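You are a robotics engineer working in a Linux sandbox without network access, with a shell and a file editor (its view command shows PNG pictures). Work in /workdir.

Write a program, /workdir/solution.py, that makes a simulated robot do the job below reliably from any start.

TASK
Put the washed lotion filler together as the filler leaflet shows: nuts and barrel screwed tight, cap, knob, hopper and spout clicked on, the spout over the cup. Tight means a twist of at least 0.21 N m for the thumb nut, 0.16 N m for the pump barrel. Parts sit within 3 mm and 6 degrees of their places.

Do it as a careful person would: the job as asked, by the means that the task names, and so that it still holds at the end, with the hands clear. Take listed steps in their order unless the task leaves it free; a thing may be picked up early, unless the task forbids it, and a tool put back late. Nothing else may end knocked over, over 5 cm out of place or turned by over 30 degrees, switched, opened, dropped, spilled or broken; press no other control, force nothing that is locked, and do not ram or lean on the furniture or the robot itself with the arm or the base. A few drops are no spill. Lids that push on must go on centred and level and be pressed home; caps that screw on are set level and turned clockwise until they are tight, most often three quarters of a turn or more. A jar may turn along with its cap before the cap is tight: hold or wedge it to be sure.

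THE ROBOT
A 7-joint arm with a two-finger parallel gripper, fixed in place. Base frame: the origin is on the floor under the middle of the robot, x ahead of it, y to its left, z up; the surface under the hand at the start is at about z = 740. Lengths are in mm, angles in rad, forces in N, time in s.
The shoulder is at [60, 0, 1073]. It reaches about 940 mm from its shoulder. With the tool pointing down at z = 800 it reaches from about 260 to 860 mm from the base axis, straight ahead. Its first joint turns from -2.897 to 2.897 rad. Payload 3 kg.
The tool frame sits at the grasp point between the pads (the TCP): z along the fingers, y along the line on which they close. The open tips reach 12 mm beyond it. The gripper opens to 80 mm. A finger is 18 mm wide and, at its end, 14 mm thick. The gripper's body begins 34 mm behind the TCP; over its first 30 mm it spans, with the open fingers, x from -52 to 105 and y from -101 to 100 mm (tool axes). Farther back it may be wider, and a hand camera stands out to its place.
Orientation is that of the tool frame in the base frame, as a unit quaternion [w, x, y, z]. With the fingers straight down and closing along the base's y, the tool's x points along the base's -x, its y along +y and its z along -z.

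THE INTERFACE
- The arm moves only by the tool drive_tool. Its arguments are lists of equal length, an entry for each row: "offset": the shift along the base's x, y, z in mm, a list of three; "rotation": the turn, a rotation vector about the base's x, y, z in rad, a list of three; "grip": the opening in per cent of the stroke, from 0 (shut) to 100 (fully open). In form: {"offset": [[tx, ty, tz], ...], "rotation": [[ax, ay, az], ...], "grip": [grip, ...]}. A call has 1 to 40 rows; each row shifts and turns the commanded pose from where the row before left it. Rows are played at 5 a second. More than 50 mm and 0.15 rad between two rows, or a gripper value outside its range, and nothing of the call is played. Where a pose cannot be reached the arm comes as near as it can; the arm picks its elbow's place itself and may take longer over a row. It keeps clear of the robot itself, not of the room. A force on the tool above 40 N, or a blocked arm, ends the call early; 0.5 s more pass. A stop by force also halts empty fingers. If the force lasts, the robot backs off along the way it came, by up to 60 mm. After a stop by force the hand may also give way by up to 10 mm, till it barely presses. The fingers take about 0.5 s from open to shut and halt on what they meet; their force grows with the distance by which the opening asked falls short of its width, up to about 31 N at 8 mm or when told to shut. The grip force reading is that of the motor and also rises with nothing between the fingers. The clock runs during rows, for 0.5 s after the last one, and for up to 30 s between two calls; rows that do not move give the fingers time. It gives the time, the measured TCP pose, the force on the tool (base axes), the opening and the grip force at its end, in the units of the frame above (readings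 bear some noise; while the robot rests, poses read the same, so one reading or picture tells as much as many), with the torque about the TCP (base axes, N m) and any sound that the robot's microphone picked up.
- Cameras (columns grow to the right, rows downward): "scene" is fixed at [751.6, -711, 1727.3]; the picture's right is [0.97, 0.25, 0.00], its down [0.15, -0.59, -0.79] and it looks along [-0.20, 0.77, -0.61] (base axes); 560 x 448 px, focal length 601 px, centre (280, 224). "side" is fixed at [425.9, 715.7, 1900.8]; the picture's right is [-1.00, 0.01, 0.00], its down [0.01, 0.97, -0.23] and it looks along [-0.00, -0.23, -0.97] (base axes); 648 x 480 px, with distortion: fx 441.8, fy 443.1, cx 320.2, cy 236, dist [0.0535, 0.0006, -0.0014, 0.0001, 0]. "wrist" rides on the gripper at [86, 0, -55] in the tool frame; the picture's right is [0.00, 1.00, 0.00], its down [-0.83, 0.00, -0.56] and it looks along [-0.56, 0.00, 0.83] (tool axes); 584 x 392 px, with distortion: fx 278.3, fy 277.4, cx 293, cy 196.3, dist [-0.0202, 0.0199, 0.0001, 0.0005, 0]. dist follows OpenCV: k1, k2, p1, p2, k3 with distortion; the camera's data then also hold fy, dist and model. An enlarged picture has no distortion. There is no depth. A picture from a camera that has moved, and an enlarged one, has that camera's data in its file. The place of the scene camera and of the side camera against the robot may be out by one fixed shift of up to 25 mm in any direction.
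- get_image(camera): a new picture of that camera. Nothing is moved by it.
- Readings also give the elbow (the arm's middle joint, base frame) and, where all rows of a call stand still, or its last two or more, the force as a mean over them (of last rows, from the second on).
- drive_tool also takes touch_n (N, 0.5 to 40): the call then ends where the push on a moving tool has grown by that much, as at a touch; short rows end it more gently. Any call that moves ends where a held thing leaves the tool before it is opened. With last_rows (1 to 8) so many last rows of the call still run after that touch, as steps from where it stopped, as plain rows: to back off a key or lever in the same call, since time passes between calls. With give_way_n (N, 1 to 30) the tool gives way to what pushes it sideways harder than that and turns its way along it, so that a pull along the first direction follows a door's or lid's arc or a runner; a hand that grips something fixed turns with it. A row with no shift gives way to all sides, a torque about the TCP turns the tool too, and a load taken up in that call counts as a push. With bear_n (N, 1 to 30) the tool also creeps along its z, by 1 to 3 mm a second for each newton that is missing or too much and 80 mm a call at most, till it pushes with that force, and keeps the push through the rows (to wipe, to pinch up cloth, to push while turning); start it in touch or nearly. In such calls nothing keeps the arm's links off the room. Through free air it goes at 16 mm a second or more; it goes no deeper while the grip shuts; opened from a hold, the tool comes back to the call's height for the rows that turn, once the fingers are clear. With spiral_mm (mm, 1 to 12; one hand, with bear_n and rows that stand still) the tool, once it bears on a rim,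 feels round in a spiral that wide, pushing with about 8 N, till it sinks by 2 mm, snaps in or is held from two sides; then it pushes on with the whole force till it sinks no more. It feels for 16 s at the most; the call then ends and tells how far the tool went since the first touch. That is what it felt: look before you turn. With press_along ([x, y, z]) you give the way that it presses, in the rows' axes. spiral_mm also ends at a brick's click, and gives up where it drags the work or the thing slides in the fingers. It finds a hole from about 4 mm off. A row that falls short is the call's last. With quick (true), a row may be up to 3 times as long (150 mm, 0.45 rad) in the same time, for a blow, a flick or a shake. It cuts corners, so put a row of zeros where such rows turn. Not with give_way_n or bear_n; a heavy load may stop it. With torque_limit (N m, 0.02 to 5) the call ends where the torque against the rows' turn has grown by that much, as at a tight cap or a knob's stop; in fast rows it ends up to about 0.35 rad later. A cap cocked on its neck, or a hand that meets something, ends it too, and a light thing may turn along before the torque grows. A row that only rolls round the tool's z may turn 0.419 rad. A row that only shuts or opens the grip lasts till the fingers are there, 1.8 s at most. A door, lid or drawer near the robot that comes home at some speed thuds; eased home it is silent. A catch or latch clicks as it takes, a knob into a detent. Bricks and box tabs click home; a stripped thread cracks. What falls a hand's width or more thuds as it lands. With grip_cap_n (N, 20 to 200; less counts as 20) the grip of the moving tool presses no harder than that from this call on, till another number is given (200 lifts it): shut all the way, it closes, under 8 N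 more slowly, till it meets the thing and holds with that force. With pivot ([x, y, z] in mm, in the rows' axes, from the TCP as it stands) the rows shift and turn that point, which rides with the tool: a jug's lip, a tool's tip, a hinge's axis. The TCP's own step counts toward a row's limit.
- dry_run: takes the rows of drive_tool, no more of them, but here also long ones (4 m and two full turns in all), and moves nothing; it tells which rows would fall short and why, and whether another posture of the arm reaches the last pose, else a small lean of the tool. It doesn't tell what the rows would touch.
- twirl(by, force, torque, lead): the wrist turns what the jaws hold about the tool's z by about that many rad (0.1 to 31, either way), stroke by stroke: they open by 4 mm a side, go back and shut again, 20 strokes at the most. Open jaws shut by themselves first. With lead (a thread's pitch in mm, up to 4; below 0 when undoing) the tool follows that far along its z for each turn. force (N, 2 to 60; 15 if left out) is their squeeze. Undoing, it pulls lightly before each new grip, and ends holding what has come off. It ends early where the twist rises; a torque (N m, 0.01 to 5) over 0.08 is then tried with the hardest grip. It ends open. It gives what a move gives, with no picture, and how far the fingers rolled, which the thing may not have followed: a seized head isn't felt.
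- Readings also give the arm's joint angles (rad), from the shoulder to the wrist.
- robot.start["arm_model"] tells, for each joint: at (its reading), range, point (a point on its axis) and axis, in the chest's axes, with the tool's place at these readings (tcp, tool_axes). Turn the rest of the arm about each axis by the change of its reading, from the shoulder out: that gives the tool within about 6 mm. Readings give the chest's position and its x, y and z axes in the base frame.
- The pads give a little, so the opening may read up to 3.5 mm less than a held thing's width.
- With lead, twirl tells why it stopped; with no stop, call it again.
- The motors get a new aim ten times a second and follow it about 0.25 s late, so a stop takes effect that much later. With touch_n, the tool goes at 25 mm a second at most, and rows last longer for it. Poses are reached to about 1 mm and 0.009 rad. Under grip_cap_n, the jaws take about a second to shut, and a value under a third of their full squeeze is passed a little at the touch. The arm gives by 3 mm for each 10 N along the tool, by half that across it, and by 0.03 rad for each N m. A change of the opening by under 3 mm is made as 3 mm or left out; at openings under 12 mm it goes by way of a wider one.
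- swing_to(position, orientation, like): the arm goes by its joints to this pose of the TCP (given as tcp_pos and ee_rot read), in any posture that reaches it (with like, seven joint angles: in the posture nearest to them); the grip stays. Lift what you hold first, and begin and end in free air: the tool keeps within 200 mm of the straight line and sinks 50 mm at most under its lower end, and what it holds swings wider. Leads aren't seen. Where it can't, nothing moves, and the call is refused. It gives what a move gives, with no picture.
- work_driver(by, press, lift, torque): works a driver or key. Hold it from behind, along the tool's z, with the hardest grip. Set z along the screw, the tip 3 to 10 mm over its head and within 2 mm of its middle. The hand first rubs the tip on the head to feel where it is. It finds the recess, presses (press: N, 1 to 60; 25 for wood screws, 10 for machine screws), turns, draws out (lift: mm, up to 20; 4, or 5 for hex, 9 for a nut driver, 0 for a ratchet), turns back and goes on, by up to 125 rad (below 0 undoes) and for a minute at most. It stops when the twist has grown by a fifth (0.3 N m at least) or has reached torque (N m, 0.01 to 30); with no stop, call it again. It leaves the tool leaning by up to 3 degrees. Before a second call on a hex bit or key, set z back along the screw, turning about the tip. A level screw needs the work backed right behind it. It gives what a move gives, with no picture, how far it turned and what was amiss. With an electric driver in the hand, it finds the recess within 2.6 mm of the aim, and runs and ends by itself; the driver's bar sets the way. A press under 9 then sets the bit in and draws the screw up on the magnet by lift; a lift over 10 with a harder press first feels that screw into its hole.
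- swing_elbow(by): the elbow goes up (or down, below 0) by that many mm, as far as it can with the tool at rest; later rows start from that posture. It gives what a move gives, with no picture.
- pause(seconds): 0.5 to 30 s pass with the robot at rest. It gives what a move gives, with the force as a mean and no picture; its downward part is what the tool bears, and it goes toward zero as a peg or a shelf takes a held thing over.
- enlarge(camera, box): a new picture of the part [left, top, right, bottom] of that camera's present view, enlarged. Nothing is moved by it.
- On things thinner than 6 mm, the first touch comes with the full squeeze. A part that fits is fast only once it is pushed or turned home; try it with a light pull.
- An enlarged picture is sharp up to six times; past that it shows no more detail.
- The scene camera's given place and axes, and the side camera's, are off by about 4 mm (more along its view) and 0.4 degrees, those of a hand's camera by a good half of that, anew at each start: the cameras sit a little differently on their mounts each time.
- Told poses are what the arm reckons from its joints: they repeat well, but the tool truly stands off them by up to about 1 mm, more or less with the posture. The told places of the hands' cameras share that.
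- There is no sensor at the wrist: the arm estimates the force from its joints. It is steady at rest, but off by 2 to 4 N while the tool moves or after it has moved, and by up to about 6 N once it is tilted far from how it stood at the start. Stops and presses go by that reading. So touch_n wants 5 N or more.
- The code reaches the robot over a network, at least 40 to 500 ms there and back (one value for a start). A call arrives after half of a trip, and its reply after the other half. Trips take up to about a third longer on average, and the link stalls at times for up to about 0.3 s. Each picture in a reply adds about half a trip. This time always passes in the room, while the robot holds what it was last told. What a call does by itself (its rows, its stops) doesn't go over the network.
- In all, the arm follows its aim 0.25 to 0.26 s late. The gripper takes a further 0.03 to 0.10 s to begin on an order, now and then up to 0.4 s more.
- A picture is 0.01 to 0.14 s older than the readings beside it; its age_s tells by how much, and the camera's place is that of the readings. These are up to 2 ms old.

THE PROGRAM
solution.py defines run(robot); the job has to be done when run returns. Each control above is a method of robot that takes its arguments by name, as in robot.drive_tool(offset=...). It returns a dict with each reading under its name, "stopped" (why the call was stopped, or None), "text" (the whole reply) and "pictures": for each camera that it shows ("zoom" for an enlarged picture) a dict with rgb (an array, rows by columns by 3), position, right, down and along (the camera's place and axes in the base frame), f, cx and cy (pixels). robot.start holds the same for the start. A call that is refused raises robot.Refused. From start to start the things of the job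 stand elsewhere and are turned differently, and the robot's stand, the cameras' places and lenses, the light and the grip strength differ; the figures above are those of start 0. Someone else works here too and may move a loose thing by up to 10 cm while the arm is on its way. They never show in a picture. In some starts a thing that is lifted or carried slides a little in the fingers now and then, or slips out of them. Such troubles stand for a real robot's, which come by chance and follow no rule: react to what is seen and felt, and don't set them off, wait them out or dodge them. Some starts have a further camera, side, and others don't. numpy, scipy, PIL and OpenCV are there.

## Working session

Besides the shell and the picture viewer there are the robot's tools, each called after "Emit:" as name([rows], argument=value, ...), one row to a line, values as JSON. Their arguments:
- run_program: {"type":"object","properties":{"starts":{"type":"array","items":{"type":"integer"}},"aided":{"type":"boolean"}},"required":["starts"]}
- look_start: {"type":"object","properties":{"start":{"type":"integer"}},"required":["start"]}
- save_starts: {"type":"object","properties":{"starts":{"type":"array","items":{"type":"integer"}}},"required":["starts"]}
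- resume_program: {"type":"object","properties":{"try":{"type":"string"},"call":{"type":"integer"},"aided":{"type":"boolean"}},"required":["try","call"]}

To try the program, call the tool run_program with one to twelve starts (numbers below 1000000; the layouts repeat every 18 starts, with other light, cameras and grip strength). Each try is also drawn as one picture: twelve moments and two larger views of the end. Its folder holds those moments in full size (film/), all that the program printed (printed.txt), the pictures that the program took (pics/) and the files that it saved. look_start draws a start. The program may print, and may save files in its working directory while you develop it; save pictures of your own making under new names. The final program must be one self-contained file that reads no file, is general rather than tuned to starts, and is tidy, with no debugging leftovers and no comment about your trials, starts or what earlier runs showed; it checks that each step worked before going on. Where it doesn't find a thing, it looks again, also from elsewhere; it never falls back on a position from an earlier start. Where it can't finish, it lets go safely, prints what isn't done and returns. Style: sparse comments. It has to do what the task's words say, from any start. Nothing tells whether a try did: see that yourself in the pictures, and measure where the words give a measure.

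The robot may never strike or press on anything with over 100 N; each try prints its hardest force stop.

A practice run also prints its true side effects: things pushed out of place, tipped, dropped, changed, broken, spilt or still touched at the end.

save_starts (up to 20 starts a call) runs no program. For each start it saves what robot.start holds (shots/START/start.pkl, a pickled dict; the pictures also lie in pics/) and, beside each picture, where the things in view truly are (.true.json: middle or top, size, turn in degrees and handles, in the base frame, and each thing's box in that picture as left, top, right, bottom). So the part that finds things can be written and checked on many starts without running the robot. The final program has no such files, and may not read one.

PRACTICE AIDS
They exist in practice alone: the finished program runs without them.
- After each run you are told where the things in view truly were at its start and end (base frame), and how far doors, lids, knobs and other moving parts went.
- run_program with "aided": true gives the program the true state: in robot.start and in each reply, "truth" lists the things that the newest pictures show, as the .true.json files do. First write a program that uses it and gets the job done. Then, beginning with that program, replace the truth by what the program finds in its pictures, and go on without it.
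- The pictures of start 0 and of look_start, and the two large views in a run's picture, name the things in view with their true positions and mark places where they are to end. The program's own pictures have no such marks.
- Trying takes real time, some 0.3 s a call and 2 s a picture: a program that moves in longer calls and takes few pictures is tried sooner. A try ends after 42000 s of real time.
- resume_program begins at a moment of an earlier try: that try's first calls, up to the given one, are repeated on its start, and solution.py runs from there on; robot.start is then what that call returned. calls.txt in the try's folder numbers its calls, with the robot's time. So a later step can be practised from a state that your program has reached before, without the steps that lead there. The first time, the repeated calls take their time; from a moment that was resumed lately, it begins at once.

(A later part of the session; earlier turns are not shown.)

```bash
cd /workdir; awk '/== mark cover/{f=1} /== mark nut 2/{f=0} f' runs/078_start261/log.txt | grep -v -E "travel" | cut -c1-200; grep -A12 "== mark nut 2" runs/078_start261/log.txt | cut -c1-200
```

```text
[186 403s] == mark cover cpu 42
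[186 403s] plan cover merit 0.74 seat (array([ 0.  ,  0.  , 26.35]), 0.2, [12.000000000000004, 12.000000000000004], [0.74])
[190 412s]   sight cover [191.78 791.1  751.62] z[  0.   0. 100.] yaw-41.6 moved [-0.05  1.06 -1.24] score 0.92 seen 0.82
[192 416s]   sight cover [191.83 791.2  751.49] z[  0.   0. 100.] yaw-41.5 moved [ 0.06  0.1  -0.14] score 0.92 seen 0.83
[193 418s]   trim [-0.53  0.46  0.14] [ 2.62 -2.32  3.89]
[194 420s]   trim [-0.2   0.23  0.06] [-0.64  0.57 -2.02]
[196 424s]   gripped cover 27.5 44.0 off [ 0.21  0.17 -0.43] [ 1.97 -0.87  1.07]
[198 426s]   in hand cover [ 0.07 -0.03 -0.34] [-0.29 -0.27  0.25] score 0.88 seen 0.69
[205 441s]   target base [  -1. -190.   50.] [ 51. -51.  50.] moved [-0.   -0.08  0.16] yaw -135.39 score 0.87 seen 0.53
[209 447s]   in hand cover [ 0.01 -0.01 -0.01] [-0.01  0.08  0.01] score 0.89 seen 0.69
[210 450s]   trim [-0.39  0.07  0.  ] [ 1.57  1.55 -0.4 ]
[211 453s]   sink gap 0.06 off [-0.04 -0.44] [ 0.6  0.4 -3.2]
[215 460s]   confirm cover [ 0.17  0.46 -0.93] [-0.03  0.01 -0.  ] score 0.92 seen 0.79
[215 460s]    truth cover [409.0, 456.0, 796.0] [783.0, 809.0] yaw -135.0 tilt 0 
[215 460s] == mark nut 1 cpu 45
[217 464s] plan nut 1 merit 0.99 seat (array([ 0.,  0., 15.]), 0.0, [12.0, 12.0], [0.99])
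[220 473s]   sight nut 1 [322.6  646.9  740.03] z[  0.   0. 100.] yaw121.7 moved [-0.15 -0.02  0.02] score 0.88 seen 1.00
[222 476s]   sight nut 1 [322.69 647.06 739.72] z[  0.   0. 100.] yaw121.7 moved [ 0.08  0.16 -0.31] score 0.88 seen 1.00
[223 479s]   trim [-0.63  0.99  0.  ] [0. 0. 0.]
[224 480s]   trim [ 0.27 -0.01  0.  ] [0. 0. 0.]
[226 484s]   gripped nut 1 28.7 44.2 off [-0.25 -0.06 -0.16] [2.6  0.23 0.77]
[228 487s]   in hand nut 1 [-0.34 -0.03  0.07] [-0.03  0.24  0.  ] score 0.90 seen 0.79
[234 496s]   target base [19. 69. 20.] [ 69. -19.  50.] moved [-0.08 -0.01 -0.32] yaw -135.39 score 0.89 seen 0.10
[238 503s]   in hand nut 1 [-0.12 -0.01  0.07] [ 0.01 -0.17  0.  ] score 0.84 seen 0.79
[239 505s]   trim [0.2  0.25 0.  ] [-0.77  3.11  0.  ]
[241 508s]    > drive_tool {'touch_n': 7} | ft_force: [3.3, -0.1, 0.3] opening: 28.6 stopped in row 5: the force on the tool changed by as much as was asked; the commanded pose now lies on the row's l
[241 508s]   sink gap -0.35 off [-0.15 -0.14] [ 3.3 -0.1  0.3]
[245 515s]   confirm nut 1 [ 0.25 -0.07  0.6 ] [0.01 0.03 0.  ] score 0.86 seen 1.00
[245 515s]    truth nut [116.0, 656.0, 753.0] [745.0, 762.0] yaw -42.0 tilt 0 
[245 515s]    truth nut [480.0, 527.0, 809.0] [800.0, 817.0] yaw -12.0 tilt 0 
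[245 515s]   sector 12 stroke 0.9
[247 524s]   trim [1.39 0.52 0.  ] [-1.85 -0.75  0.  ]
[248 526s]   trim [1.09 0.22 0.  ] [-1.85 -0.75  0.  ]
[249 527s]   trim [0.59 0.22 0.  ] [-2.61  1.1   0.  ]
[251 536s]   twirl rolled 0.9 dq7 0.85 [-0.19 -0.22  0.02] 1
[253 546s]   twirl rolled 1.8 dq7 0.83 [-0.69 -1.02 -0.08] 1
[255 556s]   twirl rolled 2.7 dq7 0.82 [0.41 0.28 0.32] 1
[257 565s]   twirl rolled 3.6 dq7 0.82 [-0.19 -0.02 -0.98] 1
[259 575s]   twirl rolled 4.5 dq7 0.81 [ 0.01 -0.02 -0.68] 1
[261 585s]   twirl rolled 5.4 dq7 0.82 [-0.09  0.18 -0.88] 1
[263 594s]   twirl rolled 6.4 dq7 0.82 [ 0.01  0.28 -1.68] 1
[265 604s]   twirl rolled 7.3 dq7 0.82 [-0.39  0.58 -0.68] 1
[267 614s]   twirl rolled 8.2 dq7 0.82 [ 0.21  0.18 -1.98] 1
[269 623s]   twirl rolled 9.1 dq7 0.82 [ 0.31  0.58 -1.18] 1
[271 633s]   twirl rolled 10.0 dq7 0.82 [-0.59  0.28 -1.98] 1
[273 643s]   twirl rolled 10.9 dq7 0.82 [ 0.01  0.28 -2.28] 1
[275 653s]   twirl rolled 11.8 dq7 0.82 [ 0.11  0.28 -1.98] 1
[277 662s]   twirl rolled 12.7 dq7 0.82 [ 0.21  0.18 -2.78] 1
[279 672s]   twirl rolled 13.6 dq7 0.82 [ 0.01  0.18 -2.88] 1
[281 682s]   twirl rolled 14.5 dq7 0.82 [ 0.41  0.38 -3.18] 1
[283 691s]   twirl rolled 15.4 dq7 0.83 [-0.69  1.78 -2.78] 1
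[285 701s]   twirl rolled 16.3 dq7 0.81 [-0.09  0.58 -3.08] 1
[288 706s]   confirm nut 1 [-0.44  0.94 -0.65] [-0.15 -0.02  0.  ] score 0.83 seen 0.93
[288 706s]    truth nut [116.0, 656.0, 753.0] [745.0, 762.0] yaw -42.0 tilt 0 
[288 706s]    truth nut [481.0, 527.0, 806.0] [797.0, 814.0] yaw 140.0 tilt 0 
[288 706s] == mark nut 2 cpu 47
[290 715s] travel [409.32 454.77 962.81] tops [907. 963.] miss [1.38 0.74] astray 17
[292 717s] travel [409.32 454.77 962.81] tops [962. 963.] miss [1.83 0.59] astray 21
[294 722s] travel [409.32 454.77 962.81] tops [962. 963.] miss [2.3  0.57] astray 31
[295 722s]   confirm cover [-0.44  0.41  0.51] [-0.95  0.92 -0.08] score 0.40 seen 0.73
[295 722s]    truth cover [412.0, 458.0, 812.0] [783.0, 842.0] yaw -135.0 tilt 8 
[295 722s]   base 0.56 -> 0.59 [-0.8   0.41 -0.01] -0.19
[295 722s]   confirm cover [-0.44  0.41  0.51] [-0.95  0.92 -0.08] score 0.40 seen 0.73
[295 722s]    truth cover [412.0, 458.0, 812.0] [783.0, 842.0] yaw -135.0 tilt 8 
[296 729s] travel [410.21 455.64 862.31] tops [957. 862.] miss [2.17 0.82] astray 25
[297 733s]    > drive_tool {'touch_n': 7} | ft_force: [0.2, -0.4, -0.5] opening: 0.0 stopped in row 14: the force on the tool changed by as much as was asked; the commanded pose now lies on the row's 
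[297 733s]   flat gap 17.6 [ 0.2 -0.4 -0.5]
[298 739s]   wriggle sank 0.0 [-0.54  0.26  7.76]
```

```bash
cd /workdir && awk '/== mark nut 1/{f=1} /^\[510/{f=0} f' runs/078_start264/log.txt | grep -v -E "travel|trim|twirl|touch_n" | cut -c1-210 | head -90
```

```text
[174 329s] == mark nut 1 cpu 82
[176 334s] plan nut 1 merit 0.03 via None [ 12.63 650.38 767.46] z[ 96.13   0.   -27.56] yaw180.0 (array([-3.78,  0.  ,  0.95]), 2.65, [12.0, 12.0], [0.18])
[179 343s]   sight nut 1 [ 35.25 597.81 762.88] z[   0.   -0. -100.] yaw117.0 moved [5.   0.97 0.9 ] score 0.57 seen 1.00
[181 346s]   sight nut 1 [ 35.66 598.42 766.86] z[ -1.54  -2.24 -99.96] yaw117.0 moved [0.41 0.61 3.98] score 0.77 seen 1.00
[184 352s]   gripped nut 1 29.1 28.1 off [-0.79 -0.27 -0.48] [-1.11 -0.48 -1.15]
[186 354s]   in hand nut 1 [ 0.58 -2.31  0.29] [ 0.22 -1.37 -0.01] score 0.66 seen 0.81
[188 359s]   in hand nut 1 [-0.   -0.06  0.02] [ 0.07 -0.32 -0.03] score 0.68 seen 0.81
[190 362s]   sink gap 0.54 off [ 0.14 -0.4 ] [-0.3 -0.2 -0.6]
[201 384s]    identify 1.60:0.42 0.25:0.42 1.57:0.32 1.57:0.59 1.57:0.59 1.57:0.59 1.59:0.59
[201 384s]   examine nut 1 [ 12.65 649.9  759.52] 3 views: [ 32.14 654.72 762.94] z[-99.79  -6.29  -1.72] yaw-80.8 score 0.59 seen 1.00
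[201 384s]    truth nut [22.0, 654.0, 759.0] [741.0, 778.0] yaw -87.0 tilt 90 
[201 384s]    truth nut [86.0, 522.0, 754.0] [745.0, 763.0] yaw -152.0 tilt 3 
[204 399s] plan nut 1 merit 0.33 seat (array([-4.39,  0.  , 15.09]), 0.82, [12.0, 12.0], [0.33])
[207 408s]   sight nut 1 [ 28.46 655.32 756.51] z[-99.88  -4.8   -0.69] yaw-85.0 moved [-3.68  0.6  -6.43] score 0.89 seen 0.92
[209 412s]   sight nut 1 [ 28.67 655.43 755.29] z[-99.89  -4.64  -0.  ] yaw-87.3 moved [ 0.21  0.11 -1.21] score 0.81 seen 0.92
[209 412s] !! replan nut 1 0.62 -> 0.03
[213 420s] plan nut 1 merit 0.27 seat (array([-4.88,  0.  , 14.49]), 0.95, [12.0, 12.0], [0.27])
[216 428s]   sight nut 1 [ 28.14 655.34 756.58] z[-99.84  -4.79  -2.89] yaw-77.8 moved [-0.53 -0.1   1.29] score 0.84 seen 0.89
[218 432s]   sight nut 1 [ 28.47 655.31 756.03] z[-99.89  -4.74  -0.  ] yaw-87.3 moved [ 0.33 -0.02 -0.55] score 0.73 seen 0.92
[222 438s]   gripped nut 1 28.6 28.3 off [0.59 0.13 0.63] [-1.72  0.95  0.04]
[224 440s]   in hand nut 1 [-4.5  -1.63  3.68] [ 1.08  1.13 -0.31] score 0.71 seen 0.81
[229 448s]   base 0.28 -> 0.72 [-5.47 -9.41  3.73] -0.24
[229 448s]   target base [ 0.  0. 20.] [ 79. -76.  20.] moved [-6.54 -2.92  3.98] yaw -44.70 score 0.83 seen 0.10
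[231 452s]   in hand nut 1 [-0.06 -0.14  0.01] [ 0.1   0.27 -0.12] score 0.70 seen 0.81
[235 458s]   sink gap 15.49 off [ 0.01 -0.2 ] [ 2.1 -0.3  1. ]
[236 459s]   sink gap 15.39 off [ 0.01 -0.3 ] [2.2 0.2 0.7]
[237 470s]    > drive_tool {'bear_n': 9, 'spiral_mm': 3} | ft_force: [2.0, 1.0, -0.3] mean force: [8.88, -0.58, 2.26] opening: 28.6 the tool went since the first touch: [-2.9, -1.3, -7.9] stopped in row 3: it s
[239 473s]   sink gap 2.13 off [-3.13 -2.19] [1.6 0.2 0.3]
[240 478s]    > drive_tool {'bear_n': 9, 'spiral_mm': 3} | ft_force: [1.5, 0.3, 0.0] mean force: [7.24, -1.14, 4.79] opening: 28.6 the tool went since the first touch: [0.0, 0.0, 0.0] stopped in row 3: it sank 
[241 479s]   sink gap 2.00 off [-3.18 -2.24] [1.2 0.3 0.5]
[244 482s]   in hand nut 1 [ 0.01 -0.06  0.15] [ 0.07 -0.29 -0.09] score 0.69 seen 0.81
[250 489s]   target base [ 0.  0. 20.] [ 79. -77.  20.] moved [-2.22 -1.79 -0.01] yaw -44.70 score 0.85 seen 0.09
[252 492s]   in hand nut 1 [-0.01  0.07  0.04] [ 0.07 -0.37 -0.12] score 0.72 seen 0.81
[256 498s]   sink gap 15.95 off [-0.19 -0.11] [-0.6 -1.6  2.7]
[257 499s]   sink gap 15.85 off [-0.19 -0.21] [-0.1 -1.1  2.3]
[258 512s]    > drive_tool {'bear_n': 9, 'spiral_mm': 3} | ft_force: [0.9, 1.5, 2.8] mean force: [8.99, -0.33, 3.77] opening: 28.6 the tool went since the first touch: [-2.6, -1.5, -10.1] stopped in row 3: it s
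[259 513s]   sink gap 2.26 off [-4.39 -2.24] [1.1 1.  2.6]
[260 518s]    > drive_tool {'bear_n': 9, 'spiral_mm': 3} | ft_force: [0.7, 1.5, 2.1] mean force: [6.52, -0.11, 7.41] opening: 28.6 the tool went since the first touch: [-0.6, -0.5, 0.0] stopped in row 3: it san
[261 520s]   sink gap 2.35 off [-5.07 -2.66] [0.7 1.5 2.3]
[264 523s]   in hand nut 1 [ 0.1  -0.02  0.1 ] [ 0.05 -0.48 -0.08] score 0.70 seen 0.81
[270 530s]   target base [ 0.  0. 20.] [77. 79. 20.] moved [-1.27 -1.68  0.07] yaw -44.70 score 0.76 seen 0.09
[272 532s]   in hand nut 1 [-0.09 -0.03  0.06] [ 0.06 -0.26 -0.09] score 0.72 seen 0.81
[275 537s]   sink gap 16.75 off [-0.13  0.1 ] [ 1.2 -0.7  2.3]
[276 538s]   sink gap 16.75 off [0.06 0.16] [ 1.5 -1.4  2. ]
[277 542s]    > drive_tool {'bear_n': 9, 'spiral_mm': 3} | ft_force: [2.5, -0.7, 2.2] mean force: [6.62, -0.49, 5.17] opening: 28.6 the tool went since the first touch: [-5.5, -1.0, -7.1] stopped in row 3: it s
[279 545s]   sink gap 1.87 off [-5.11 -0.42] [1.8 0.  2.9]
[283 551s]   confirm nut 1 [ 0.47 -0.53  0.94] [ 0.04 -0.1  -0.  ] score 0.90 seen 1.00
[283 551s]    truth nut [246.0, 549.0, 809.0] [800.0, 817.0] yaw -104.0 tilt 0 
[283 551s]    truth nut [86.0, 522.0, 754.0] [745.0, 763.0] yaw -152.0 tilt 3 
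[283 551s]   sector 21 stroke 1.8
[310 669s]   confirm nut 1 [ 1.21 -1.02 -3.75] [ 0.21 -0.08  0.  ] score 0.84 seen 0.79
[310 669s]    truth nut [245.0, 549.0, 806.0] [797.0, 814.0] yaw 61.0 tilt 0 
[310 669s]    truth nut [86.0, 522.0, 754.0] [745.0, 763.0] yaw -152.0 tilt 3 
[310 669s]   base 0.18 -> 0.81 [ 3.27  5.66 -0.03] 2.61
[310 669s]   confirm nut 1 [ 0.06 -1.29 -2.68] [ 0.27 -0.16 -0.  ] score 0.77 seen 0.78
[310 669s]    truth nut [245.0, 549.0, 806.0] [797.0, 814.0] yaw 61.0 tilt 0 
[310 669s]    truth nut [86.0, 522.0, 754.0] [745.0, 763.0] yaw -152.0 tilt 3 
[310 669s] == mark nut 2 cpu 100
[317 682s]   confirm cover [0.26 0.49 2.38] [ 0.61 -0.71 -0.18] score 0.54 seen 0.77
[317 682s]    truth cover [320.0, 481.0, 796.0] [783.0, 809.0] yaw -42.0 tilt 0 
[317 682s]   base 0.49 -> 0.54 [1.16 0.48 0.05] 0.39
[317 682s]   confirm cover [0.26 0.49 2.38] [ 0.61 -0.71 -0.18] score 0.54 seen 0.77
[317 682s]    truth cover [320.0, 481.0, 796.0] [783.0, 809.0] yaw -42.0 tilt 0 
[319 691s] plan nut 2 merit 0.02 via None [  9.61 640.4  761.92] z[   0.    0. -100.] yaw180.0 (array([-3.78,  0.  ,  0.95]), 2.65, [12.0, 12.0], [0.18, 0.17])
[322 701s]   sight nut 2 [ 89.1  524.15 759.79] z[  4.8   -6.73 -99.66] yaw-32.5 moved [ 4.75  0.36 -2.2 ] score 0.86 seen 0.98
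[322 701s] !! replan nut 2 0.53 -> 0.00
[325 707s] plan nut 2 merit 0.01 via None [ 12.63 650.38 767.46] z[ 96.13   0.   -27.56] yaw180.0 (array([-3.78,  0.  ,  0.95]), 2.65, [12.0, 12.0], [0.01])
[327 712s]   sight nut 2 [ 89.88 519.42 766.08] z[-27.66  22.94 -93.32] yaw-32.3 moved [ 0.78 -4.73  6.3 ] score 0.63 seen 1.00
[327 712s] !! replan nut 2 0.00 -> 0.00
[330 718s] plan nut 2 merit 0.03 via None [ 16.57 643.04 764.84] z[49.84 86.33 -7.91] yaw-120.0 (array([-4.85,  0.  ,  4.47]), 2.2, [12.0, 12.0], [0.29])
[333 728s]   sight nut 2 [ 85.83 524.99 761.24] z[   0.   -0. -100.] yaw-32.8 moved [-4.05  5.57 -4.84] score 0.79 seen 1.00
[333 728s] !! replan nut 2 0.51 -> 0.00
[336 734s] plan nut 2 merit 0.02 via None [ 12.63 650.38 767.46] z[ 96.13   0.   -27.56] yaw180.0 (array([-3.78,  0.  ,  0.95]), 2.65, [12.0, 12.0], [0.08])
[338 743s]   sight nut 2 [ 84.67 522.01 760.22] z[ -3.5   -8.23 -99.6 ] yaw-32.7 moved [-1.16 -2.98 -1.02] score 0.50 seen 0.56
[338 743s] !! nut 2: the nut 2 is not where it was
[365 782s]   base 0.63 -> 0.68 [ 0.3   1.35 -0.15] -0.54
[365 782s]   tray [547.78 248.42 739.91] z[  0.   0. 100.] yaw-45.1 0.78
[365 782s]   tray [119.1 698.1 740. ] z[  0.   0. 100.] yaw131.6 0.78
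[365 782s] survey: stray [] missing []
[372 812s]    identify 3.07:0.50 0.13:0.56 3.08:0.49 0.13:0.57 0.13:0.56 0.13:0.56 0.12:0.56
[372 812s]   examine nut 2 [ 83.86 522.52 760.26] 3 views: [ 86.24 520.91 747.33] z[ 8.93  9.26 99.17] yaw-26.0 score 0.57 seen 1.00
[372 812s]    truth nut [245.0, 549.0, 806.0] [797.0, 814.0] yaw 61.0 tilt 0 
[372 812s]    truth nut [86.0, 522.0, 754.0] [745.0, 763.0] yaw -152.0 tilt 3 
[379 833s]   confirm cover [-0.12  0.03  0.29] [ 1.15 -2.52  0.31] score 0.53 seen 0.77
[379 833s]    truth cover [320.0, 481.0, 796.0] [783.0, 809.0] yaw -42.0 tilt 0 
[379 833s]   base 0.49 -> 0.53 [1.58 0.74 0.09] 0.61
[379 833s]   confirm cover [-0.12  0.03  0.29] [ 1.15 -2.52  0.31] score 0.53 seen 0.77
[379 833s]    truth cover [320.0, 481.0, 796.0] [783.0, 809.0] yaw -42.0 tilt 0 
[381 845s]   flat gap -0.9 [-1.5 -1.1  2.3]
[389 856s]   confirm cover [0.02 0.1  0.71] [ 1.1  -2.47  0.21] score 0.53 seen 0.77
```

```bash
cd /workdir && awk '/== mark nut 1/{exit} 1' runs/078_start264/log.txt | grep -v -E "travel|trim|twirl|touch_n" | cut -c1-190; grep calibrated runs/0[67]*/log.txt | awk '{$1=substr($1,6,12);print}' | tail -50
```

```text
[7 9s] calibrated [2.29 2.34 4.32] 0.50
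[31 41s]   doubtful lid 0.65 [485.62 276.48 744.95] z[  0.   0. 100.] yaw-11.8 | 0.49 [482.27 292.34 772.38] z[ 19.55 -65.14 -73.31] yaw118.9 | 0.44 [484.46 292.43 772.36] z[ -9.96 -67.28 -7
[31 41s]   doubtful hopper 0.50 [546.09 433.76 772.29] z[-57.24 -81.99  -0.47] yaw143.4 | 0.43 [552.62 429.34 773.62] z[-45.04 -89.28  -0.  ] yaw153.2 | 0.37 [474.44 197.   745.  ] z[  0.   
[31 41s]   doubtful barrel 0.64 [588.33 349.58 763.73] z[  9.79 -99.52  -0.  ] yaw-174.4 | 0.64 [586.24 349.33 763.71] z[ 12.22 -99.25  -0.  ] yaw-173.0 | 0.30 [465.14 205.88 840.78] z[  3.0
[31 41s]   doubtful piston 0.68 [555.69 252.36 744.98] z[  0.   0. 100.] yaw175.4 | 0.46 [ 27.66 596.73 744.99] z[  0.   0. 100.] yaw-81.2 | 0.40 [149.27 724.11 744.85] z[ 0.2   2.06 99.98] 
[31 41s]   doubtful cap 0.69 [480.09 174.55 744.96] z[  0.   0. 100.] yaw-41.0 | 0.57 [563.43 421.35 764.94] z[72.71 66.97 15.12] yaw111.4 | 0.54 [479.16 176.52 762.98] z[  -0.    0. -100.] 
[31 41s]   doubtful valve 1 0.70 [ -7.27 646.56 745.  ] z[  0.   0. 100.] yaw-104.4 | 0.68 [-31.7  698.19 744.99] z[  0.   0. 100.] yaw148.1 | 0.60 [-10.67 646.44 774.  ] z[   0.    0. -100.
[31 41s]   doubtful valve 2 0.68 [-31.7  698.19 744.99] z[  0.   0. 100.] yaw148.1 | 0.60 [-33.29 696.6  773.99] z[   0.   -0. -100.] yaw124.0 | 0.57 [257.46 426.27 763.72] z[-72.67  63.69 -
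[31 41s]   doubtful nut 1 0.76 [ 30.25 596.84 761.98] z[   0.   -0. -100.] yaw117.0 | 0.73 [ 84.35 523.79 761.98] z[  -0.    0. -100.] yaw-32.6 | 0.67 [ 84.15 524.48 744.96] z[  0.   0. 100.
[31 41s]   doubtful nut 2 0.73 [ 84.35 523.79 761.98] z[  -0.    0. -100.] yaw-32.6 | 0.67 [ 84.15 524.48 744.96] z[  0.   0. 100.] yaw-13.2 | 0.55 [ 360.58 -364.11  757.54] z[ 66.98  71.32 
[31 41s]   doubtful spout 0.56 [702.8  264.52 753.88] z[-36.1  -24.26  90.04] yaw-42.5 | 0.28 [625.6  171.31 744.29] z[-3.29 -5.43 99.8 ] yaw128.5 | 0.22 [628.13 161.51 750.62] z[-36.36  30.
[31 41s]   doubtful collar 0.73 [520.31 612.72 748.23] z[57.17 76.08 30.72] yaw102.1 | 0.70 [627.6  162.05 758.92] z[ -0.04   1.66 -99.99] yaw149.8 | 0.67 [627.7  161.5  744.98] z[  0.   0. 
[31 41s] survey: stray 19 missing []
[31 41s] == mark block cpu 69
[33 76s] plan block merit 0.28 seat (array([ 0.  ,  0.  , 30.75]), 0.46, [12.0, 12.0], [0.28])
[36 85s]   sight block [210.77 772.39 738.94] z[ -0.  -0. 100.] yaw-48.4 moved [ 2.52 -5.07  1.  ] score 0.99 seen 0.87
[38 88s]   sight block [210.75 772.5  738.83] z[ -0.  -0. 100.] yaw-48.4 moved [-0.02  0.11 -0.11] score 0.98 seen 0.75
[41 94s]   gripped block 50.1 28.7 off [-0.09 -0.6   0.37] [ 0.9   0.97 -0.67]
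[43 96s]   in hand block [ 0.07 -2.36  0.19] [ 0.21 -0.6  -0.04] score 0.95 seen 0.44
[48 106s]   target base [51. 51. 50.] [106. 107.  50.] moved [ 0.56  1.86 -2.56] yaw -44.83 score 0.77 seen 0.72
[50 110s]   in hand block [-0.06 -0.12  0.  ] [-0.19  0.33  0.26] score 0.94 seen 0.44
[52 113s]   sink gap 50.64 off [ 1.99 -0.97] [ 0.1 -3.  -5. ]
[53 114s]   sink gap 50.64 off [ 1.88 -0.98] [-0.4 -4.4 -1.3]
[54 121s]   wriggle sank -0.1 [ 1.34 -8.2  10.19]
[55 132s]    > drive_tool {'bear_n': 9, 'spiral_mm': 3} | ft_force: [-5.7, 4.2, 1.2] mean force: [-5.08, 2.95, -0.41] opening: 50.1 the tool went since the first touch: [-2.4, -1.6, -52.7]
[56 133s]   sink gap -1.60 off [ 3.88 -3.82] [-5.9  3.7  4.1]
[60 139s]   confirm block [ 1.76 -0.26 -2.82] [1.12 0.6  0.32] score 0.91 seen 0.74
[60 139s]    truth block [326.0, 482.0, 765.0] [751.0, 779.0] yaw 136.0 tilt 0 
[60 139s]   base 0.65 -> 0.70 [ 0.23  0.48 -0.01] 0.30
[60 139s]   confirm block [ 1.76 -0.26 -2.82] [1.12 0.6  0.32] score 0.91 seen 0.74
[60 139s]    truth block [326.0, 482.0, 765.0] [751.0, 779.0] yaw 136.0 tilt 0 
[60 139s] == mark valve 1 cpu 72
[60 139s] plan valve 1 merit 0.52 seat (array([ 0. ,  0. , 32.5]), 0.0, [12.0, 12.0], [0.52])
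[65 149s]   sight valve 1 [ -1.44 650.67 742.22] z[  0.   0. 100.] yaw-104.4 moved [ 5.83  4.1  -2.78] score 0.92 seen 1.00
[67 153s]   sight valve 1 [ -1.4  651.09 741.51] z[  0.   0. 100.] yaw-104.4 moved [ 0.05  0.42 -0.72] score 0.95 seen 0.88
[72 161s]   gripped valve 1 11.1 27.4 off [-0.11 -0.   -0.25] [-0.01 -1.38  0.25]
[74 163s]   in hand valve 1 [-0.33 -2.24  0.24] [ 0.29 -0.09  0.  ] score 0.84 seen 0.77
[82 177s]   target block [19. 33. 20.] [-69. -19.  20.] moved [ 4.25 -0.39 -1.4 ] yaw -44.83 score 0.94 seen 0.22
[86 183s]   in hand valve 1 [-0.29 -0.11  0.18] [-0.21  0.8  -0.  ] score 0.75 seen 0.77
[89 189s]   sink gap 0.20 off [ 0.34 -0.19] [-1.1 -1.8 -1. ]
[93 194s]   confirm valve 1 [-0.89 -0.19  0.5 ] [-0.   -0.09 -0.  ] score 0.89 seen 0.36
[93 194s]    truth valve [-28.0, 699.0, 759.0] [745.0, 774.0] yaw -48.0 tilt 0 
[93 194s]    truth valve [286.0, 521.0, 777.0] [763.0, 792.0] yaw 92.0 tilt 0 
[93 194s] == mark valve 2 cpu 74
[93 194s] plan valve 2 merit 0.23 seat (array([ 0. ,  0. , 32.5]), 0.0, [12.0, 12.0], [0.23])
[97 203s]   sight valve 2 [-27.75 703.71 742.32] z[  0.   0. 100.] yaw148.1 moved [ 3.95  5.52 -2.68] score 0.92 seen 1.00
[99 206s]   sight valve 2 [-27.74 704.47 740.75] z[  0.   0. 100.] yaw148.1 moved [ 0.01  0.77 -1.56] score 0.92 seen 0.88
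[104 215s]   gripped valve 2 11.2 27.3 off [ 0.32  0.24 -0.5 ] [0.9  0.78 1.05]
[106 217s]   in hand valve 2 [ 0.03 -2.53 -0.38] [ 0.67  1.09 -0.01] score 0.85 seen 0.77
[112 228s]   target block [-0. 38. 20.] [-51. -51.  20.] moved [-3.36  3.05  0.02] yaw -44.83 score 0.94 seen 0.18
[116 234s]   in hand valve 2 [ 0.01 -0.   -0.04] [-0.05  0.17  0.  ] score 0.85 seen 0.77
[120 240s]   sink gap 1.30 off [-0.15 -0.03] [ 0.4 -0.4  1. ]
[124 246s]   confirm valve 2 [0.37 0.9  1.08] [-0.15  0.02  0.  ] score 0.92 seen 0.36
[124 246s]    truth valve [365.0, 445.0, 777.0] [763.0, 792.0] yaw -61.0 tilt 0 
[124 246s]    truth valve [286.0, 521.0, 777.0] [763.0, 792.0] yaw 93.0 tilt 0 
[124 246s] == mark gasket cpu 77
[124 246s] plan gasket merit 0.10 seat (array([ 0. ,  0. , 12.3]), 0.0, [12.0, 12.0], [0.1])
[128 255s]   sight gasket [ 90.95 678.11 748.46] z[  0.   0. 100.] yaw-48.5 moved [-0.46  4.04  3.49] score 0.99 seen 0.79
[130 258s]   sight gasket [ 91.17 678.02 748.84] z[  0.   0. 100.] yaw-48.4 moved [ 0.22 -0.09  0.38] score 0.98 seen 0.79
[133 263s]   gripped gasket 49.7 27.3 off [-0.15  0.35  0.33] [-0.46 -0.34  0.39]
[135 265s]   in hand gasket [-0.02 -2.41 -0.41] [0.16 0.35 0.18] score 0.93 seen 0.57
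[141 276s]   target base [72.  0. 20.] [   1. -110.   50.] moved [-2.28  0.05 -0.92] yaw -44.50 score 0.82 seen 0.42
[143 278s]   in hand gasket [-0.02 -0.08 -0.  ] [-0.12 -0.    0.09] score 0.97 seen 0.57
[145 282s]   sink gap -0.18 off [-0.52 -0.68] [0.  0.4 0.1]
[149 287s]   confirm gasket [ 0.07 -0.65 -0.42] [-0.15 -0.18  0.07] score 0.95 seen 0.60
[149 287s]    truth gasket [325.0, 482.0, 781.0] [779.0, 783.0] yaw -44.0 tilt 0 
[149 287s] == mark cover cpu 79
[149 287s] plan cover merit 0.94 seat (array([ 0. ,  0. , 24.8]), 0.0, [12.000000000000004, 12.000000000000004], [0.94])
[153 296s]   sight cover [149.32 729.48 748.88] z[  0.   0. 100.] yaw-48.4 moved [-0.76  3.35  3.84] score 0.90 seen 0.84
[155 298s]   sight cover [149.15 729.79 748.26] z[  0.   0. 100.] yaw-48.4 moved [-0.16  0.31 -0.62] score 0.90 seen 0.84
[158 304s]   gripped cover 27.7 28.0 off [ 0.06 -0.96  2.25] [-1.79 -0.54  2.64]
[160 306s]   in hand cover [ 0.62 -2.44  0.08] [ 0.21  0.33 -0.19] score 0.87 seen 0.64
[165 314s]   target base [72.  0. 20.] [ -1. 110.  50.] moved [ 0.05 -0.16  0.25] yaw -44.46 score 0.88 seen 0.52
[167 316s]   in hand cover [-0.04 -0.1   0.03] [-0.31 -0.    0.05] score 0.87 seen 0.64
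[170 324s]   sink gap 0.43 off [-0.3  -0.09] [-2.4 -1.7 -3.4]
[174 329s]   confirm cover [-0.07 -0.26 -1.16] [ 0.05 -0.17  0.02] score 0.90 seen 0.78
[174 329s]    truth cover [325.0, 482.0, 796.0] [783.0, 809.0] yaw -44.0 tilt 0 
063_start160 9s] calibrated [-0.65 -0.03 -1.47] 0.98
063_start161 10s] calibrated [-0.19 3.52 2.07] 0.99
063_start162 12s] calibrated [-0.96 0.91 -2.94] 0.98
063_start163 10s] calibrated [-0.98 -0.69 3.03] 0.98
063_start164 9s] calibrated [ 0.22 -1.93 -3.66] 0.97
063_start165 9s] calibrated [0.3 2.35 4.2 ] 0.97
063_start166 9s] calibrated [-1.64 -3.81 -5.44] 0.97
063_start167 10s] calibrated [-0.7 1.75 -0.81] 0.98
063_start168 11s] calibrated [ 0.22 -1.04 3.56] 0.97
063_start169 10s] calibrated [ 1.86 -0.04 -1.82] 0.96
063_start170 10s] calibrated [ 2.28 -0.15 -2.47] 0.98
063_start171 11s] calibrated [ 0.22 -1.22 -2.15] 0.99
070_start236 11s] calibrated [ 1.72 1.23 -0.47] 0.98
070_start237 9s] calibrated [ 1.07 -0.61 1.01] 0.94
070_start238 10s] calibrated [ 3.02 -2.26 0.82] 0.98
070_start239 10s] calibrated [ 0.68 -1.29 2.81] 0.98
070_start240 10s] calibrated [-0.08 0.46 4.63] 0.97
070_start241 11s] calibrated [ 2.3 2.89 -6.5 ] 0.98
070_start242 11s] calibrated [-1.84 0.03 1.41] 0.99
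070_start243 10s] calibrated [-0.11 -0.05 1.1 ] 0.97
070_start244 10s] calibrated [ 1.27 -1.17 2.54] 0.98
070_start249 9s] calibrated [-1.55 0.98 2.18] 0.98
070_start267 9s] calibrated [1.3 0.08 1.69] 0.98
070_start285 11s] calibrated [ 0.02 -1.47 1.02] 0.98
077_start255 494s] calibrated [ 1.01 -0.92 1.29] 0.97
077_start255 501s] calibrated [ 1.13 -0.96 1.31] 0.96
078_start257 9s] calibrated [ 0.27 -0.07 3.85] 0.98
078_start258 11s] calibrated [ 1.68 -0.27 4.23] 0.98
078_start259 10s] calibrated [-1.5 0.15 -0.32] 0.98
078_start260 9s] calibrated [ 0.96 -1.18 0.09] 0.98
078_start261 11s] calibrated [ 1.61 0.4 -2.86] 0.98
078_start262 9s] calibrated [ 1.37 -0.9 0.49] 0.98
078_start263 11s] calibrated [-1.65 -0.72 -3.84] 0.98
078_start264 9s] calibrated [2.29 2.34 4.32] 0.50
078_start265 12s] calibrated [-0.16 -0.7 0.64] 0.99
078_start266 9s] calibrated [-0.69 2.51 0.08] 0.99
078_start268 10s] calibrated [-1.21 -0.89 -3.06] 0.98
078_start269 9s] calibrated [-0.13 1.68 -3.76] 0.99
```

```bash
cd /workdir && cat src/35_find.py; sed -n 135,245p src/50_scene.py
```

```text
# ---------------------------------------------------------------- finding parts anywhere in a picture

# Ranges of log(red / green), log(blue / green) and brightness.
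TINTS = {"grey": ((-0.13, 0.06), (-0.08, 0.15), (0.0, 1.0)), "white": ((-0.1, 0.06), (-0.07, 0.09), (0.7, 1.0)),
         "black": ((-0.13, 0.06), (-0.04, 0.16), (0.0, 0.55)), "cream": ((-0.05, 0.09), (-0.25, -0.04), (0.45, 1.0)),
         "gold": ((0.0, 0.3), (-2.0, -0.2), (0.3, 1.0)), "red": ((0.28, 2.0), (-0.22, 0.15), (0.3, 1.0)),
         "green": ((-2.0, -0.2), (-2.0, -0.07), (0.2, 1.0)), "blue": ((-2.0, -0.18), (0.15, 2.0), (0.4, 1.0)),
         "brass": ((0.0, 0.6), (-4.0, -0.48), (0.25, 1.0))}


class Features:
    """A picture from above as edge pixels, a field of edge directions (complex, angles doubled), and colours."""

    def __init__(self, view):
        self.view = view
        shade = view.light ** (1 / 2.4)
        self.colour = np.dstack([np.log(shade[..., [0, 2]] / shade[..., 1:2]), shade.max(axis=2)])
        gx, gy = (cv2.Sobel(np.log(shade + 0.15), cv2.CV_32F, *order) / 8 for order in ((1, 0), (0, 1)))
        field = -((gx - 1j * gy) ** 2).sum(axis=2) * np.exp(2j * bearing(view.camera[:3, 0]))
        field, size = np.dstack([field.real, field.imag]).astype(np.float32), np.abs(field)[..., None].astype(np.float32)
        self.field = cv2.GaussianBlur(field / (size + 0.02 ** 2), (0, 0), 1.0)
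        self.field[[0, -1]] = self.field[:, [0, -1]] = 0
        ys, xs = np.nonzero(cv2.Canny(np.int16(gx * 2000), np.int16(gy * 2000), 36, 60))
        gentle = cv2.GaussianBlur(field / np.sqrt(size + 1e-9), (0, 0), 2.5)[ys, xs] @ [1, 1j]
        strongest = np.argsort(-np.abs(gentle))[:12000:2]
        self.pixels, self.yaws = np.c_[xs, ys][strongest], np.angle(gentle[strongest]) / 2

    def at(self, image, points, rows):
        """Samples of the image at points laid out at each row's place and yaw."""
        x, y, z = points.T
        o = np.zeros(len(points))
        terms = np.array([[o + 1, o, o], [o, o + 1, o], [o, o, o + 1], [x, y, o], [-y, x, o], [o, o, z]])
        camera = self.view.camera
        terms = np.einsum("kim,ij->kjm", terms, camera[:3, :3]).reshape(6, -1).astype(np.float32)
        factors = np.c_[rows[:, :3] - camera[:3, 3], np.cos(rows[:, 3]), np.sin(rows[:, 3]), np.ones(len(rows))]
        u, v, w = np.split(factors.astype(np.float32) @ terms, 3, axis=1)
        w = np.float32(self.view.f) / np.maximum(w, 1)
        cx, cy = np.float32(self.view.centre)
        return cv2.remap(image, u * w + cx, v * w + cy, cv2.INTER_LINEAR, borderMode=cv2.BORDER_REPLICATE)


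class Pattern:
    """What a part looks like from above when it rests in a certain way."""

    def __init__(self, kind, R):
        shape = SHAPES[kind]
        rest = pose(-R @ shape.middle, R)
        self.rest = rest = shape.rested(rest, 0.0) if R[2, 2] < 0.9 else np.eye(4)
        self.symmetry = SYMMETRY[kind] if abs(R[2, 2]) > 0.9 else 1
        skin = apply(rest, shape.skin)
        eye = apply(inv(rest), skin.mean(axis=0) + EZ * 500)
        rows = shape.contour(eye)
        rows = rows[~shape.hides(rows[:, :3], eye)]
        rows[:, 6] = np.where(rows[:, 6] < 0, 0.8, rows[:, 6])
        points, along = apply(rest, rows[:, :3]), rows[:, 3:6] @ rest[:3, :3].T
        total = np.cumsum(rows[:, 6] * (np.abs(along[:, 2]) < 0.7))
        chosen = np.searchsorted(total, (np.arange(80) + 0.5) / 80 * total[-1])
        self.points, self.yaws = points[chosen], np.arctan2(along[chosen, 1], along[chosen, 0])
        strong = np.flatnonzero(rows[chosen, 6] >= 0.9 * rows[chosen, 6].max())
        self.anchors = strong[np.linspace(0, len(strong) - 1, 2 if self.symmetry > 2 else 7).astype(int)]
        ground = np.random.default_rng(0).uniform(skin.min(axis=0), skin.max(axis=0), (1500, 3)) * [1, 1, 0] - EZ
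        shares = shape.crossings(apply(inv(rest), ground), eye, -1.3)
        spots = ground + shares.max(axis=0)[:, None] * (apply(rest, eye) - ground)
        walls = np.linalg.norm(apply(inv(rest), spots)[:, :2], axis=1) > shape.bore
        tints = np.where(shares.any(axis=0) & walls, np.array(shape.tints)[shares.argmax(axis=0)], "")
        groups = [np.resize(np.flatnonzero(tints == tint), 6) for tint in sorted(set(tints) - {""})]
        self.spots = spots[np.concatenate(groups)]
        self.ranges = np.array([TINTS[tint] for tint in tints[np.concatenate(groups)]])

    def tinted(self, features, rows):
        """How well the colours agree with the part laid at each row's place and yaw, from 0 to 1."""
        colour = features.at(features.colour, self.spots, rows)
        beyond = np.maximum(self.ranges[..., 0] - colour, colour - self.ranges[..., 1]) / [0.1, 0.1, 0.2]
        return np.clip(1 - beyond.max(axis=2), 0, 1).reshape(len(rows), -1, 6).mean(axis=2).prod(axis=1)

    def edged(self, features, rows, every=1):
        """How well the edges agree, likewise."""
        field = features.at(features.field, self.points[::every], rows).view(np.complex64)[..., 0]
        return np.real((field * np.exp(-2j * self.yaws[::every]).astype(np.complex64)).mean(axis=1) * np.exp(-2j * rows[:, 3]))

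    def proposals(self, features, floor):
        """Rows of place, yaw, colour score and score: each edge pixel proposes the part with an edge there."""
        found = []
        for (x, y, z), yaw in zip(self.points[self.anchors], self.yaws[self.anchors]):
            on, yaws = features.view.on_plane(features.pixels, floor + z), features.yaws - yaw
            back = (x + 1j * y) * np.exp(1j * yaws)
            rows = np.vstack([np.c_[on - np.c_[side * back.real, side * back.imag, z + 0 * yaws], yaws + turn]
                              for side, turn in ((1, 0), (-1, np.pi))])
            found.append(rows[np.argsort(-self.edged(features, rows, 7))[:200]])
        rows = np.vstack(found)
        tinted = 0.3 + 0.7 * self.tinted(features, rows)
        return np.c_[rows, tinted, tinted * self.edged(features, rows)]

    def peaks(self, pictures, floor):
        """Poses with their colour scores and scores, from the likeliest on."""
        rows = np.vstack([self.proposals(features, floor) for features in pictures])
        rows = rows[np.argsort(-rows[:, 5])]
        while len(rows) and rows[0, 5] > 0.25:
            yield pose(rows[0, :3], rot(EZ * rows[0, 3])) @ self.rest, rows[0, 4], rows[0, 5]
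            alike = np.abs(wrap((rows[:, 3] - rows[0, 3]) * self.symmetry)) < 0.4 * self.symmetry
            rows = rows[~alike | (np.linalg.norm(rows[:, :2] - rows[0, :2], axis=1) > 12)]


@functools.lru_cache(None)
def patterns(kind, usual):
    """The ways in which a part is usually found, or else those in which it may have fallen."""
    tips = [0, 1, -1] if kind == "spout" else [0, 1] if kind in ("barrel", "hopper") else [0]
    if not usual:
        tips = [] if kind in ("base", "tray", "spout", "gasket") else [2] if len(tips) > 1 else [1, 2]
    axis = EX if kind in STRIPS else EY
    return [Pattern(kind, rot(axis * tip * np.pi / 2)) for tip in tips]


def propped(shape, T, views):
    """The pose near T in which a strip most likely leans on something, bred from random ones by their edges."""
    rng, pictures = np.random.default_rng(0), [Features(view) for view in views]
    rows = shape.edges[shape.edges[:, 6] >= 1][::4]
    ends = np.vstack([rows[:, :3], rows[:, :3] + rows[:, 3:6]]) - shape.middle
    x = np.array([[*apply(T, shape.middle)[:2], TRAY, bearing(T[:3, 0]), 0, 0]])
    for blur, spread in ((8, 1), (6, 0.4), (5, 0.3), (4, 0.2), (3, 0.15), (3, 0.08), (2, 0.04)):
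        x = np.resize(x, (6000, 6))
        x[200:] += spread * rng.normal(size=x[200:].shape) * [30, 30, 6, 0.12, 0.45, 0.15]
        x[:, 4:] = np.clip(x[:, 4:], [-1, -0.3], [1, 0.3])
        R, score = Rotation.from_euler("ZYX", x[:, 3:]).as_matrix(), np.zeros(len(x))
        middles = x[:, :3] - EZ * (R[:, 2] @ (shape.skin - shape.middle).T).min(axis=1, keepdims=True)
        for picture in pictures:
            at, ahead = np.split(picture.view.project(middles[:, None] + ends @ R.swapaxes(1, 2)), 2, axis=1)
            along = unit(ahead - at) @ [1, 1j] * np.exp(-1j * bearing(picture.view.camera[:3, 0]))
            score += np.real(sample(cv2.GaussianBlur(picture.field, (0, 0), blur), at) @ [1, 1j] * along ** 2).mean(axis=1)
        best = np.argsort(-score)[:200]
        x = x[best]
    return pose(middles[best[0]] - R[best[0]] @ shape.middle, R[best[0]])
        elif kind == "spout":
            # The sleeve alone fits either way up, with the tube pointing anywhere.
            sleeve = SHAPES["sleeve"]
            at = roughly(sleeve, [at for lift in (0, 12) for at in tumbled(sleeve, shifted(T, EZ * lift), range(4))])[0]
            starts = [at @ end @ pose(R=rot(EZ * k * np.pi / 6)) for end in (np.eye(4), pose(EZ * 30, FLIP)) for k in range(12)]
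            starts += tumbled(shape, T, (-3, 3))
        else:
            starts = tumbled(shape, T, range(7))
        rough = roughly(shape, [T, starts[0]]) + roughly(shape, starts[1:])[:4]
        fits = [self.locate(name, at, views, sag=1.5) for at in [T] + rough]
        log('   identify', *[f'{np.arccos(np.clip(fit.T[2, 2], -1, 1)):.2f}:{fit.score:.2f}' for fit in fits])  #dev
        for fit in fits:
            fit.score *= min(0.6 + fit.seen, 1) * (0.8 if kind in STRIPS and abs(fit.T[2, 0]) > 0.15 else 1)
            if kind == "gasket" and views:
                fit.score *= min(2.5 * redness(fit.T, views), 1)
        return max(fits, key=lambda fit: fit.score + (fit.T[2, 2] > 0.9) * (0.2 if fit.score > 0.8 else 0.04))

    def overlaps(self, name, T):
        """Whether a part at T would share its room with something that is already known."""
        shape = shape_of(name)
        if kind_of(name) == "tray":
            return self.floor(T[:3, 3]) > TABLE
        if np.any(np.linalg.norm(self.fence - apply(T, shape.middle), axis=1) < 27):
            return True
        for other, at in self.places.items():
            if other not in FIXTURES and np.linalg.norm(at[:2, 3] - T[:2, 3]) < 250:
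                for a, b, between in ((shape, shape_of(other), inv(at) @ T), (shape_of(other), shape, inv(T) @ at)):
                    if np.mean(b.distance(apply(between, a.middle + 0.75 * (a.skin[::3] - a.middle))) < 0) > 0.2:
                        return True
        return False

    def search(self, name, pictures, usual):
        """The scores and poses of the matches for a part among the known ones, the best first."""
        kind, shape, matches = kind_of(name), shape_of(name), [(0.0, None)]
        levels = [TRAY + 4 * (kind in STRIPS)] + [TABLE + STRIPS[top][1] for top in self.stack[-1:]]
        for pattern, level in itertools.product(patterns(kind, usual), [TABLE] if kind in ("base", "tray") else levels):
            peaks = []
            for T, tinted, promise in itertools.islice(pattern.peaks(pictures, level), 12):
                lift = (self.floor(apply(T, shape.balance)) - level) * (level > TABLE)
                if abs(lift) < 12 and not self.overlaps(name, shifted(T, EZ * lift)):
                    peaks.append((shifted(T, EZ * max(lift, 0)), tinted, promise))
            for T, tinted, promise in peaks[:3]:
                if promise < 0.6 * matches[0][0]:
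                    break
                fit = self.locate(name, T, [picture.view for picture in pictures])
                away = np.linalg.norm((T - self.last.get(name, T))[:2, 3])
                score = fit.score * min(tinted + 0.15, 1) * min(0.5 + fit.seen, 1) * np.interp(away, (200, 600), (1, 0.72))
                log('     try', name, show(fit.T), f'{fit.score:.2f} {tinted:.2f} {fit.seen:.2f}') if VERBOSE else 0  #dev
                if self.overlaps(name, fit.T):
                    score = min(score, 0.4 * (kind in STRIPS))
                matches = sorted(matches + [(score - 0.06 * (not usual), fit.T)], key=lambda match: -match[0])
        return matches

    def find(self, names, views):
        """Search the views for the named parts; tells for each the poses that are worth a closer look."""
        pictures, leads = [Features(view) for view in views], {}
        self.last.update({name: self.places.pop(name) for name in names if name in self.places})
        for name in names:
            score, T = self.search(name, pictures, usual=True)[0]
            if score > 0.7:
                self.places[name], leads[name] = T, [T]
        for name in [name for name in names if name not in leads]:
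            matches = sorted(self.search(name, pictures, True) + self.search(name, pictures, False), key=lambda match: -match[0])
            leads[name] = [T for score, T in matches if score > 0.3]
            if matches[0][0] > 0.5:
                self.places[name] = matches[0][1]
            log('  doubtful', name, *[f'{score:.2f} {show(T)} |' for score, T in matches[:3] if T is not None])  #dev
        return leads

    def furnish(self):
        """Add what is fixed to the trays, and a fence before the things that stand behind them."""
        trays = [self.places[name] for name in FIXTURES[:2]]
        strips = self.cloud(STRIPS).mean(axis=0)
        trays.sort(key=lambda T: np.linalg.norm(T[:3, 3] - strips))
        middle, along = (trays[0][:3, 3] + trays[1][:3, 3]) / 2, unit((trays[1][:3, 3] - trays[0][:3, 3]) * [1, 1, 0])
        out = np.cross(EZ, along) * np.sign(np.cross(EZ, along) @ middle)
        self.places["rails"] = trays[0]
        self.places["rack"] = turned(trays[1], EZ * np.pi * (trays[1][:3, 1] @ out < 0))
        boards = [(s, 270 + 0.3 * h, h) for s in range(-700, 701, 20) for h in range(0, 340, 20)]
        basket = itertools.product(range(0, 221, 20), range(180, 281, 20), (30, 50, 70))
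        cloth = itertools.product(range(-180, 0, 20), range(220, 281, 20), (20, 40))
        self.fence = middle + np.array([*boards, *basket, *cloth]) @ [along, out, EZ]

    def visible(self, points, eye, skip):
        """The share of the points that an eye sees past the other parts."""
        hidden = np.zeros(len(points), bool)
        for shape, T in self.others(*skip, *FIXTURES):
            if np.linalg.norm(T[:2, 3] - points[0, :2]) < 260:
                hidden |= shape.hides(apply(inv(T), points), apply(inv(T), eye))
        return 1 - hidden.mean()

    def free_spots(self, name, radius):
        """Up to three places on the trays, within easy reach, where a part can be put down."""
        spots = np.array([apply(self.places[tray], [x, y, 5]) for tray in FIXTURES[:2]
                          for x in range(-105, 106, 15) for y in range(-120, 121, 15)])
        points = self.cloud(other for other in self.places if other != name)
        clear, open_air = (cKDTree(p[:, :2]).query(spots[:, :2])[0] for p in (points, points[points[:, 2] > TRAY + 35]))
        merit = 3 * np.minimum(clear, radius + 15) + 0.5 * np.minimum(open_air, 220)
        merit -= 0.5 * np.maximum(np.abs(np.linalg.norm(spots[:, :2], axis=1) - 580) - 70, 0)
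        chosen = []
        for k in np.argsort(-merit):
            if len(chosen) < 3 and clear[k] > radius + 3 and all(np.linalg.norm(spots[k] - spot) > 90 for spot in chosen):
                chosen.append(spots[k])
        return chosen

    def way_out(self, name):
        """The level direction in which a strip gets clear of what stands beside it."""
        T, points = self.places[name], np.vstack([self.cloud(other for other in self.places if other != name), self.fence])
        points = points[points[:, 2] > T[2, 3] + 3] * [1, 1, 0] + EZ * (T[2, 3] + 2)
        return max((heading(bearing(T[:3, 0]) + k * np.pi / 4) for k in range(8)), key=lambda way: sum(
            min(shape_of(name).distance(apply(inv(T), points - way * d)).min(), ROOMY) for d in (10, 20, 30, 40)))
```

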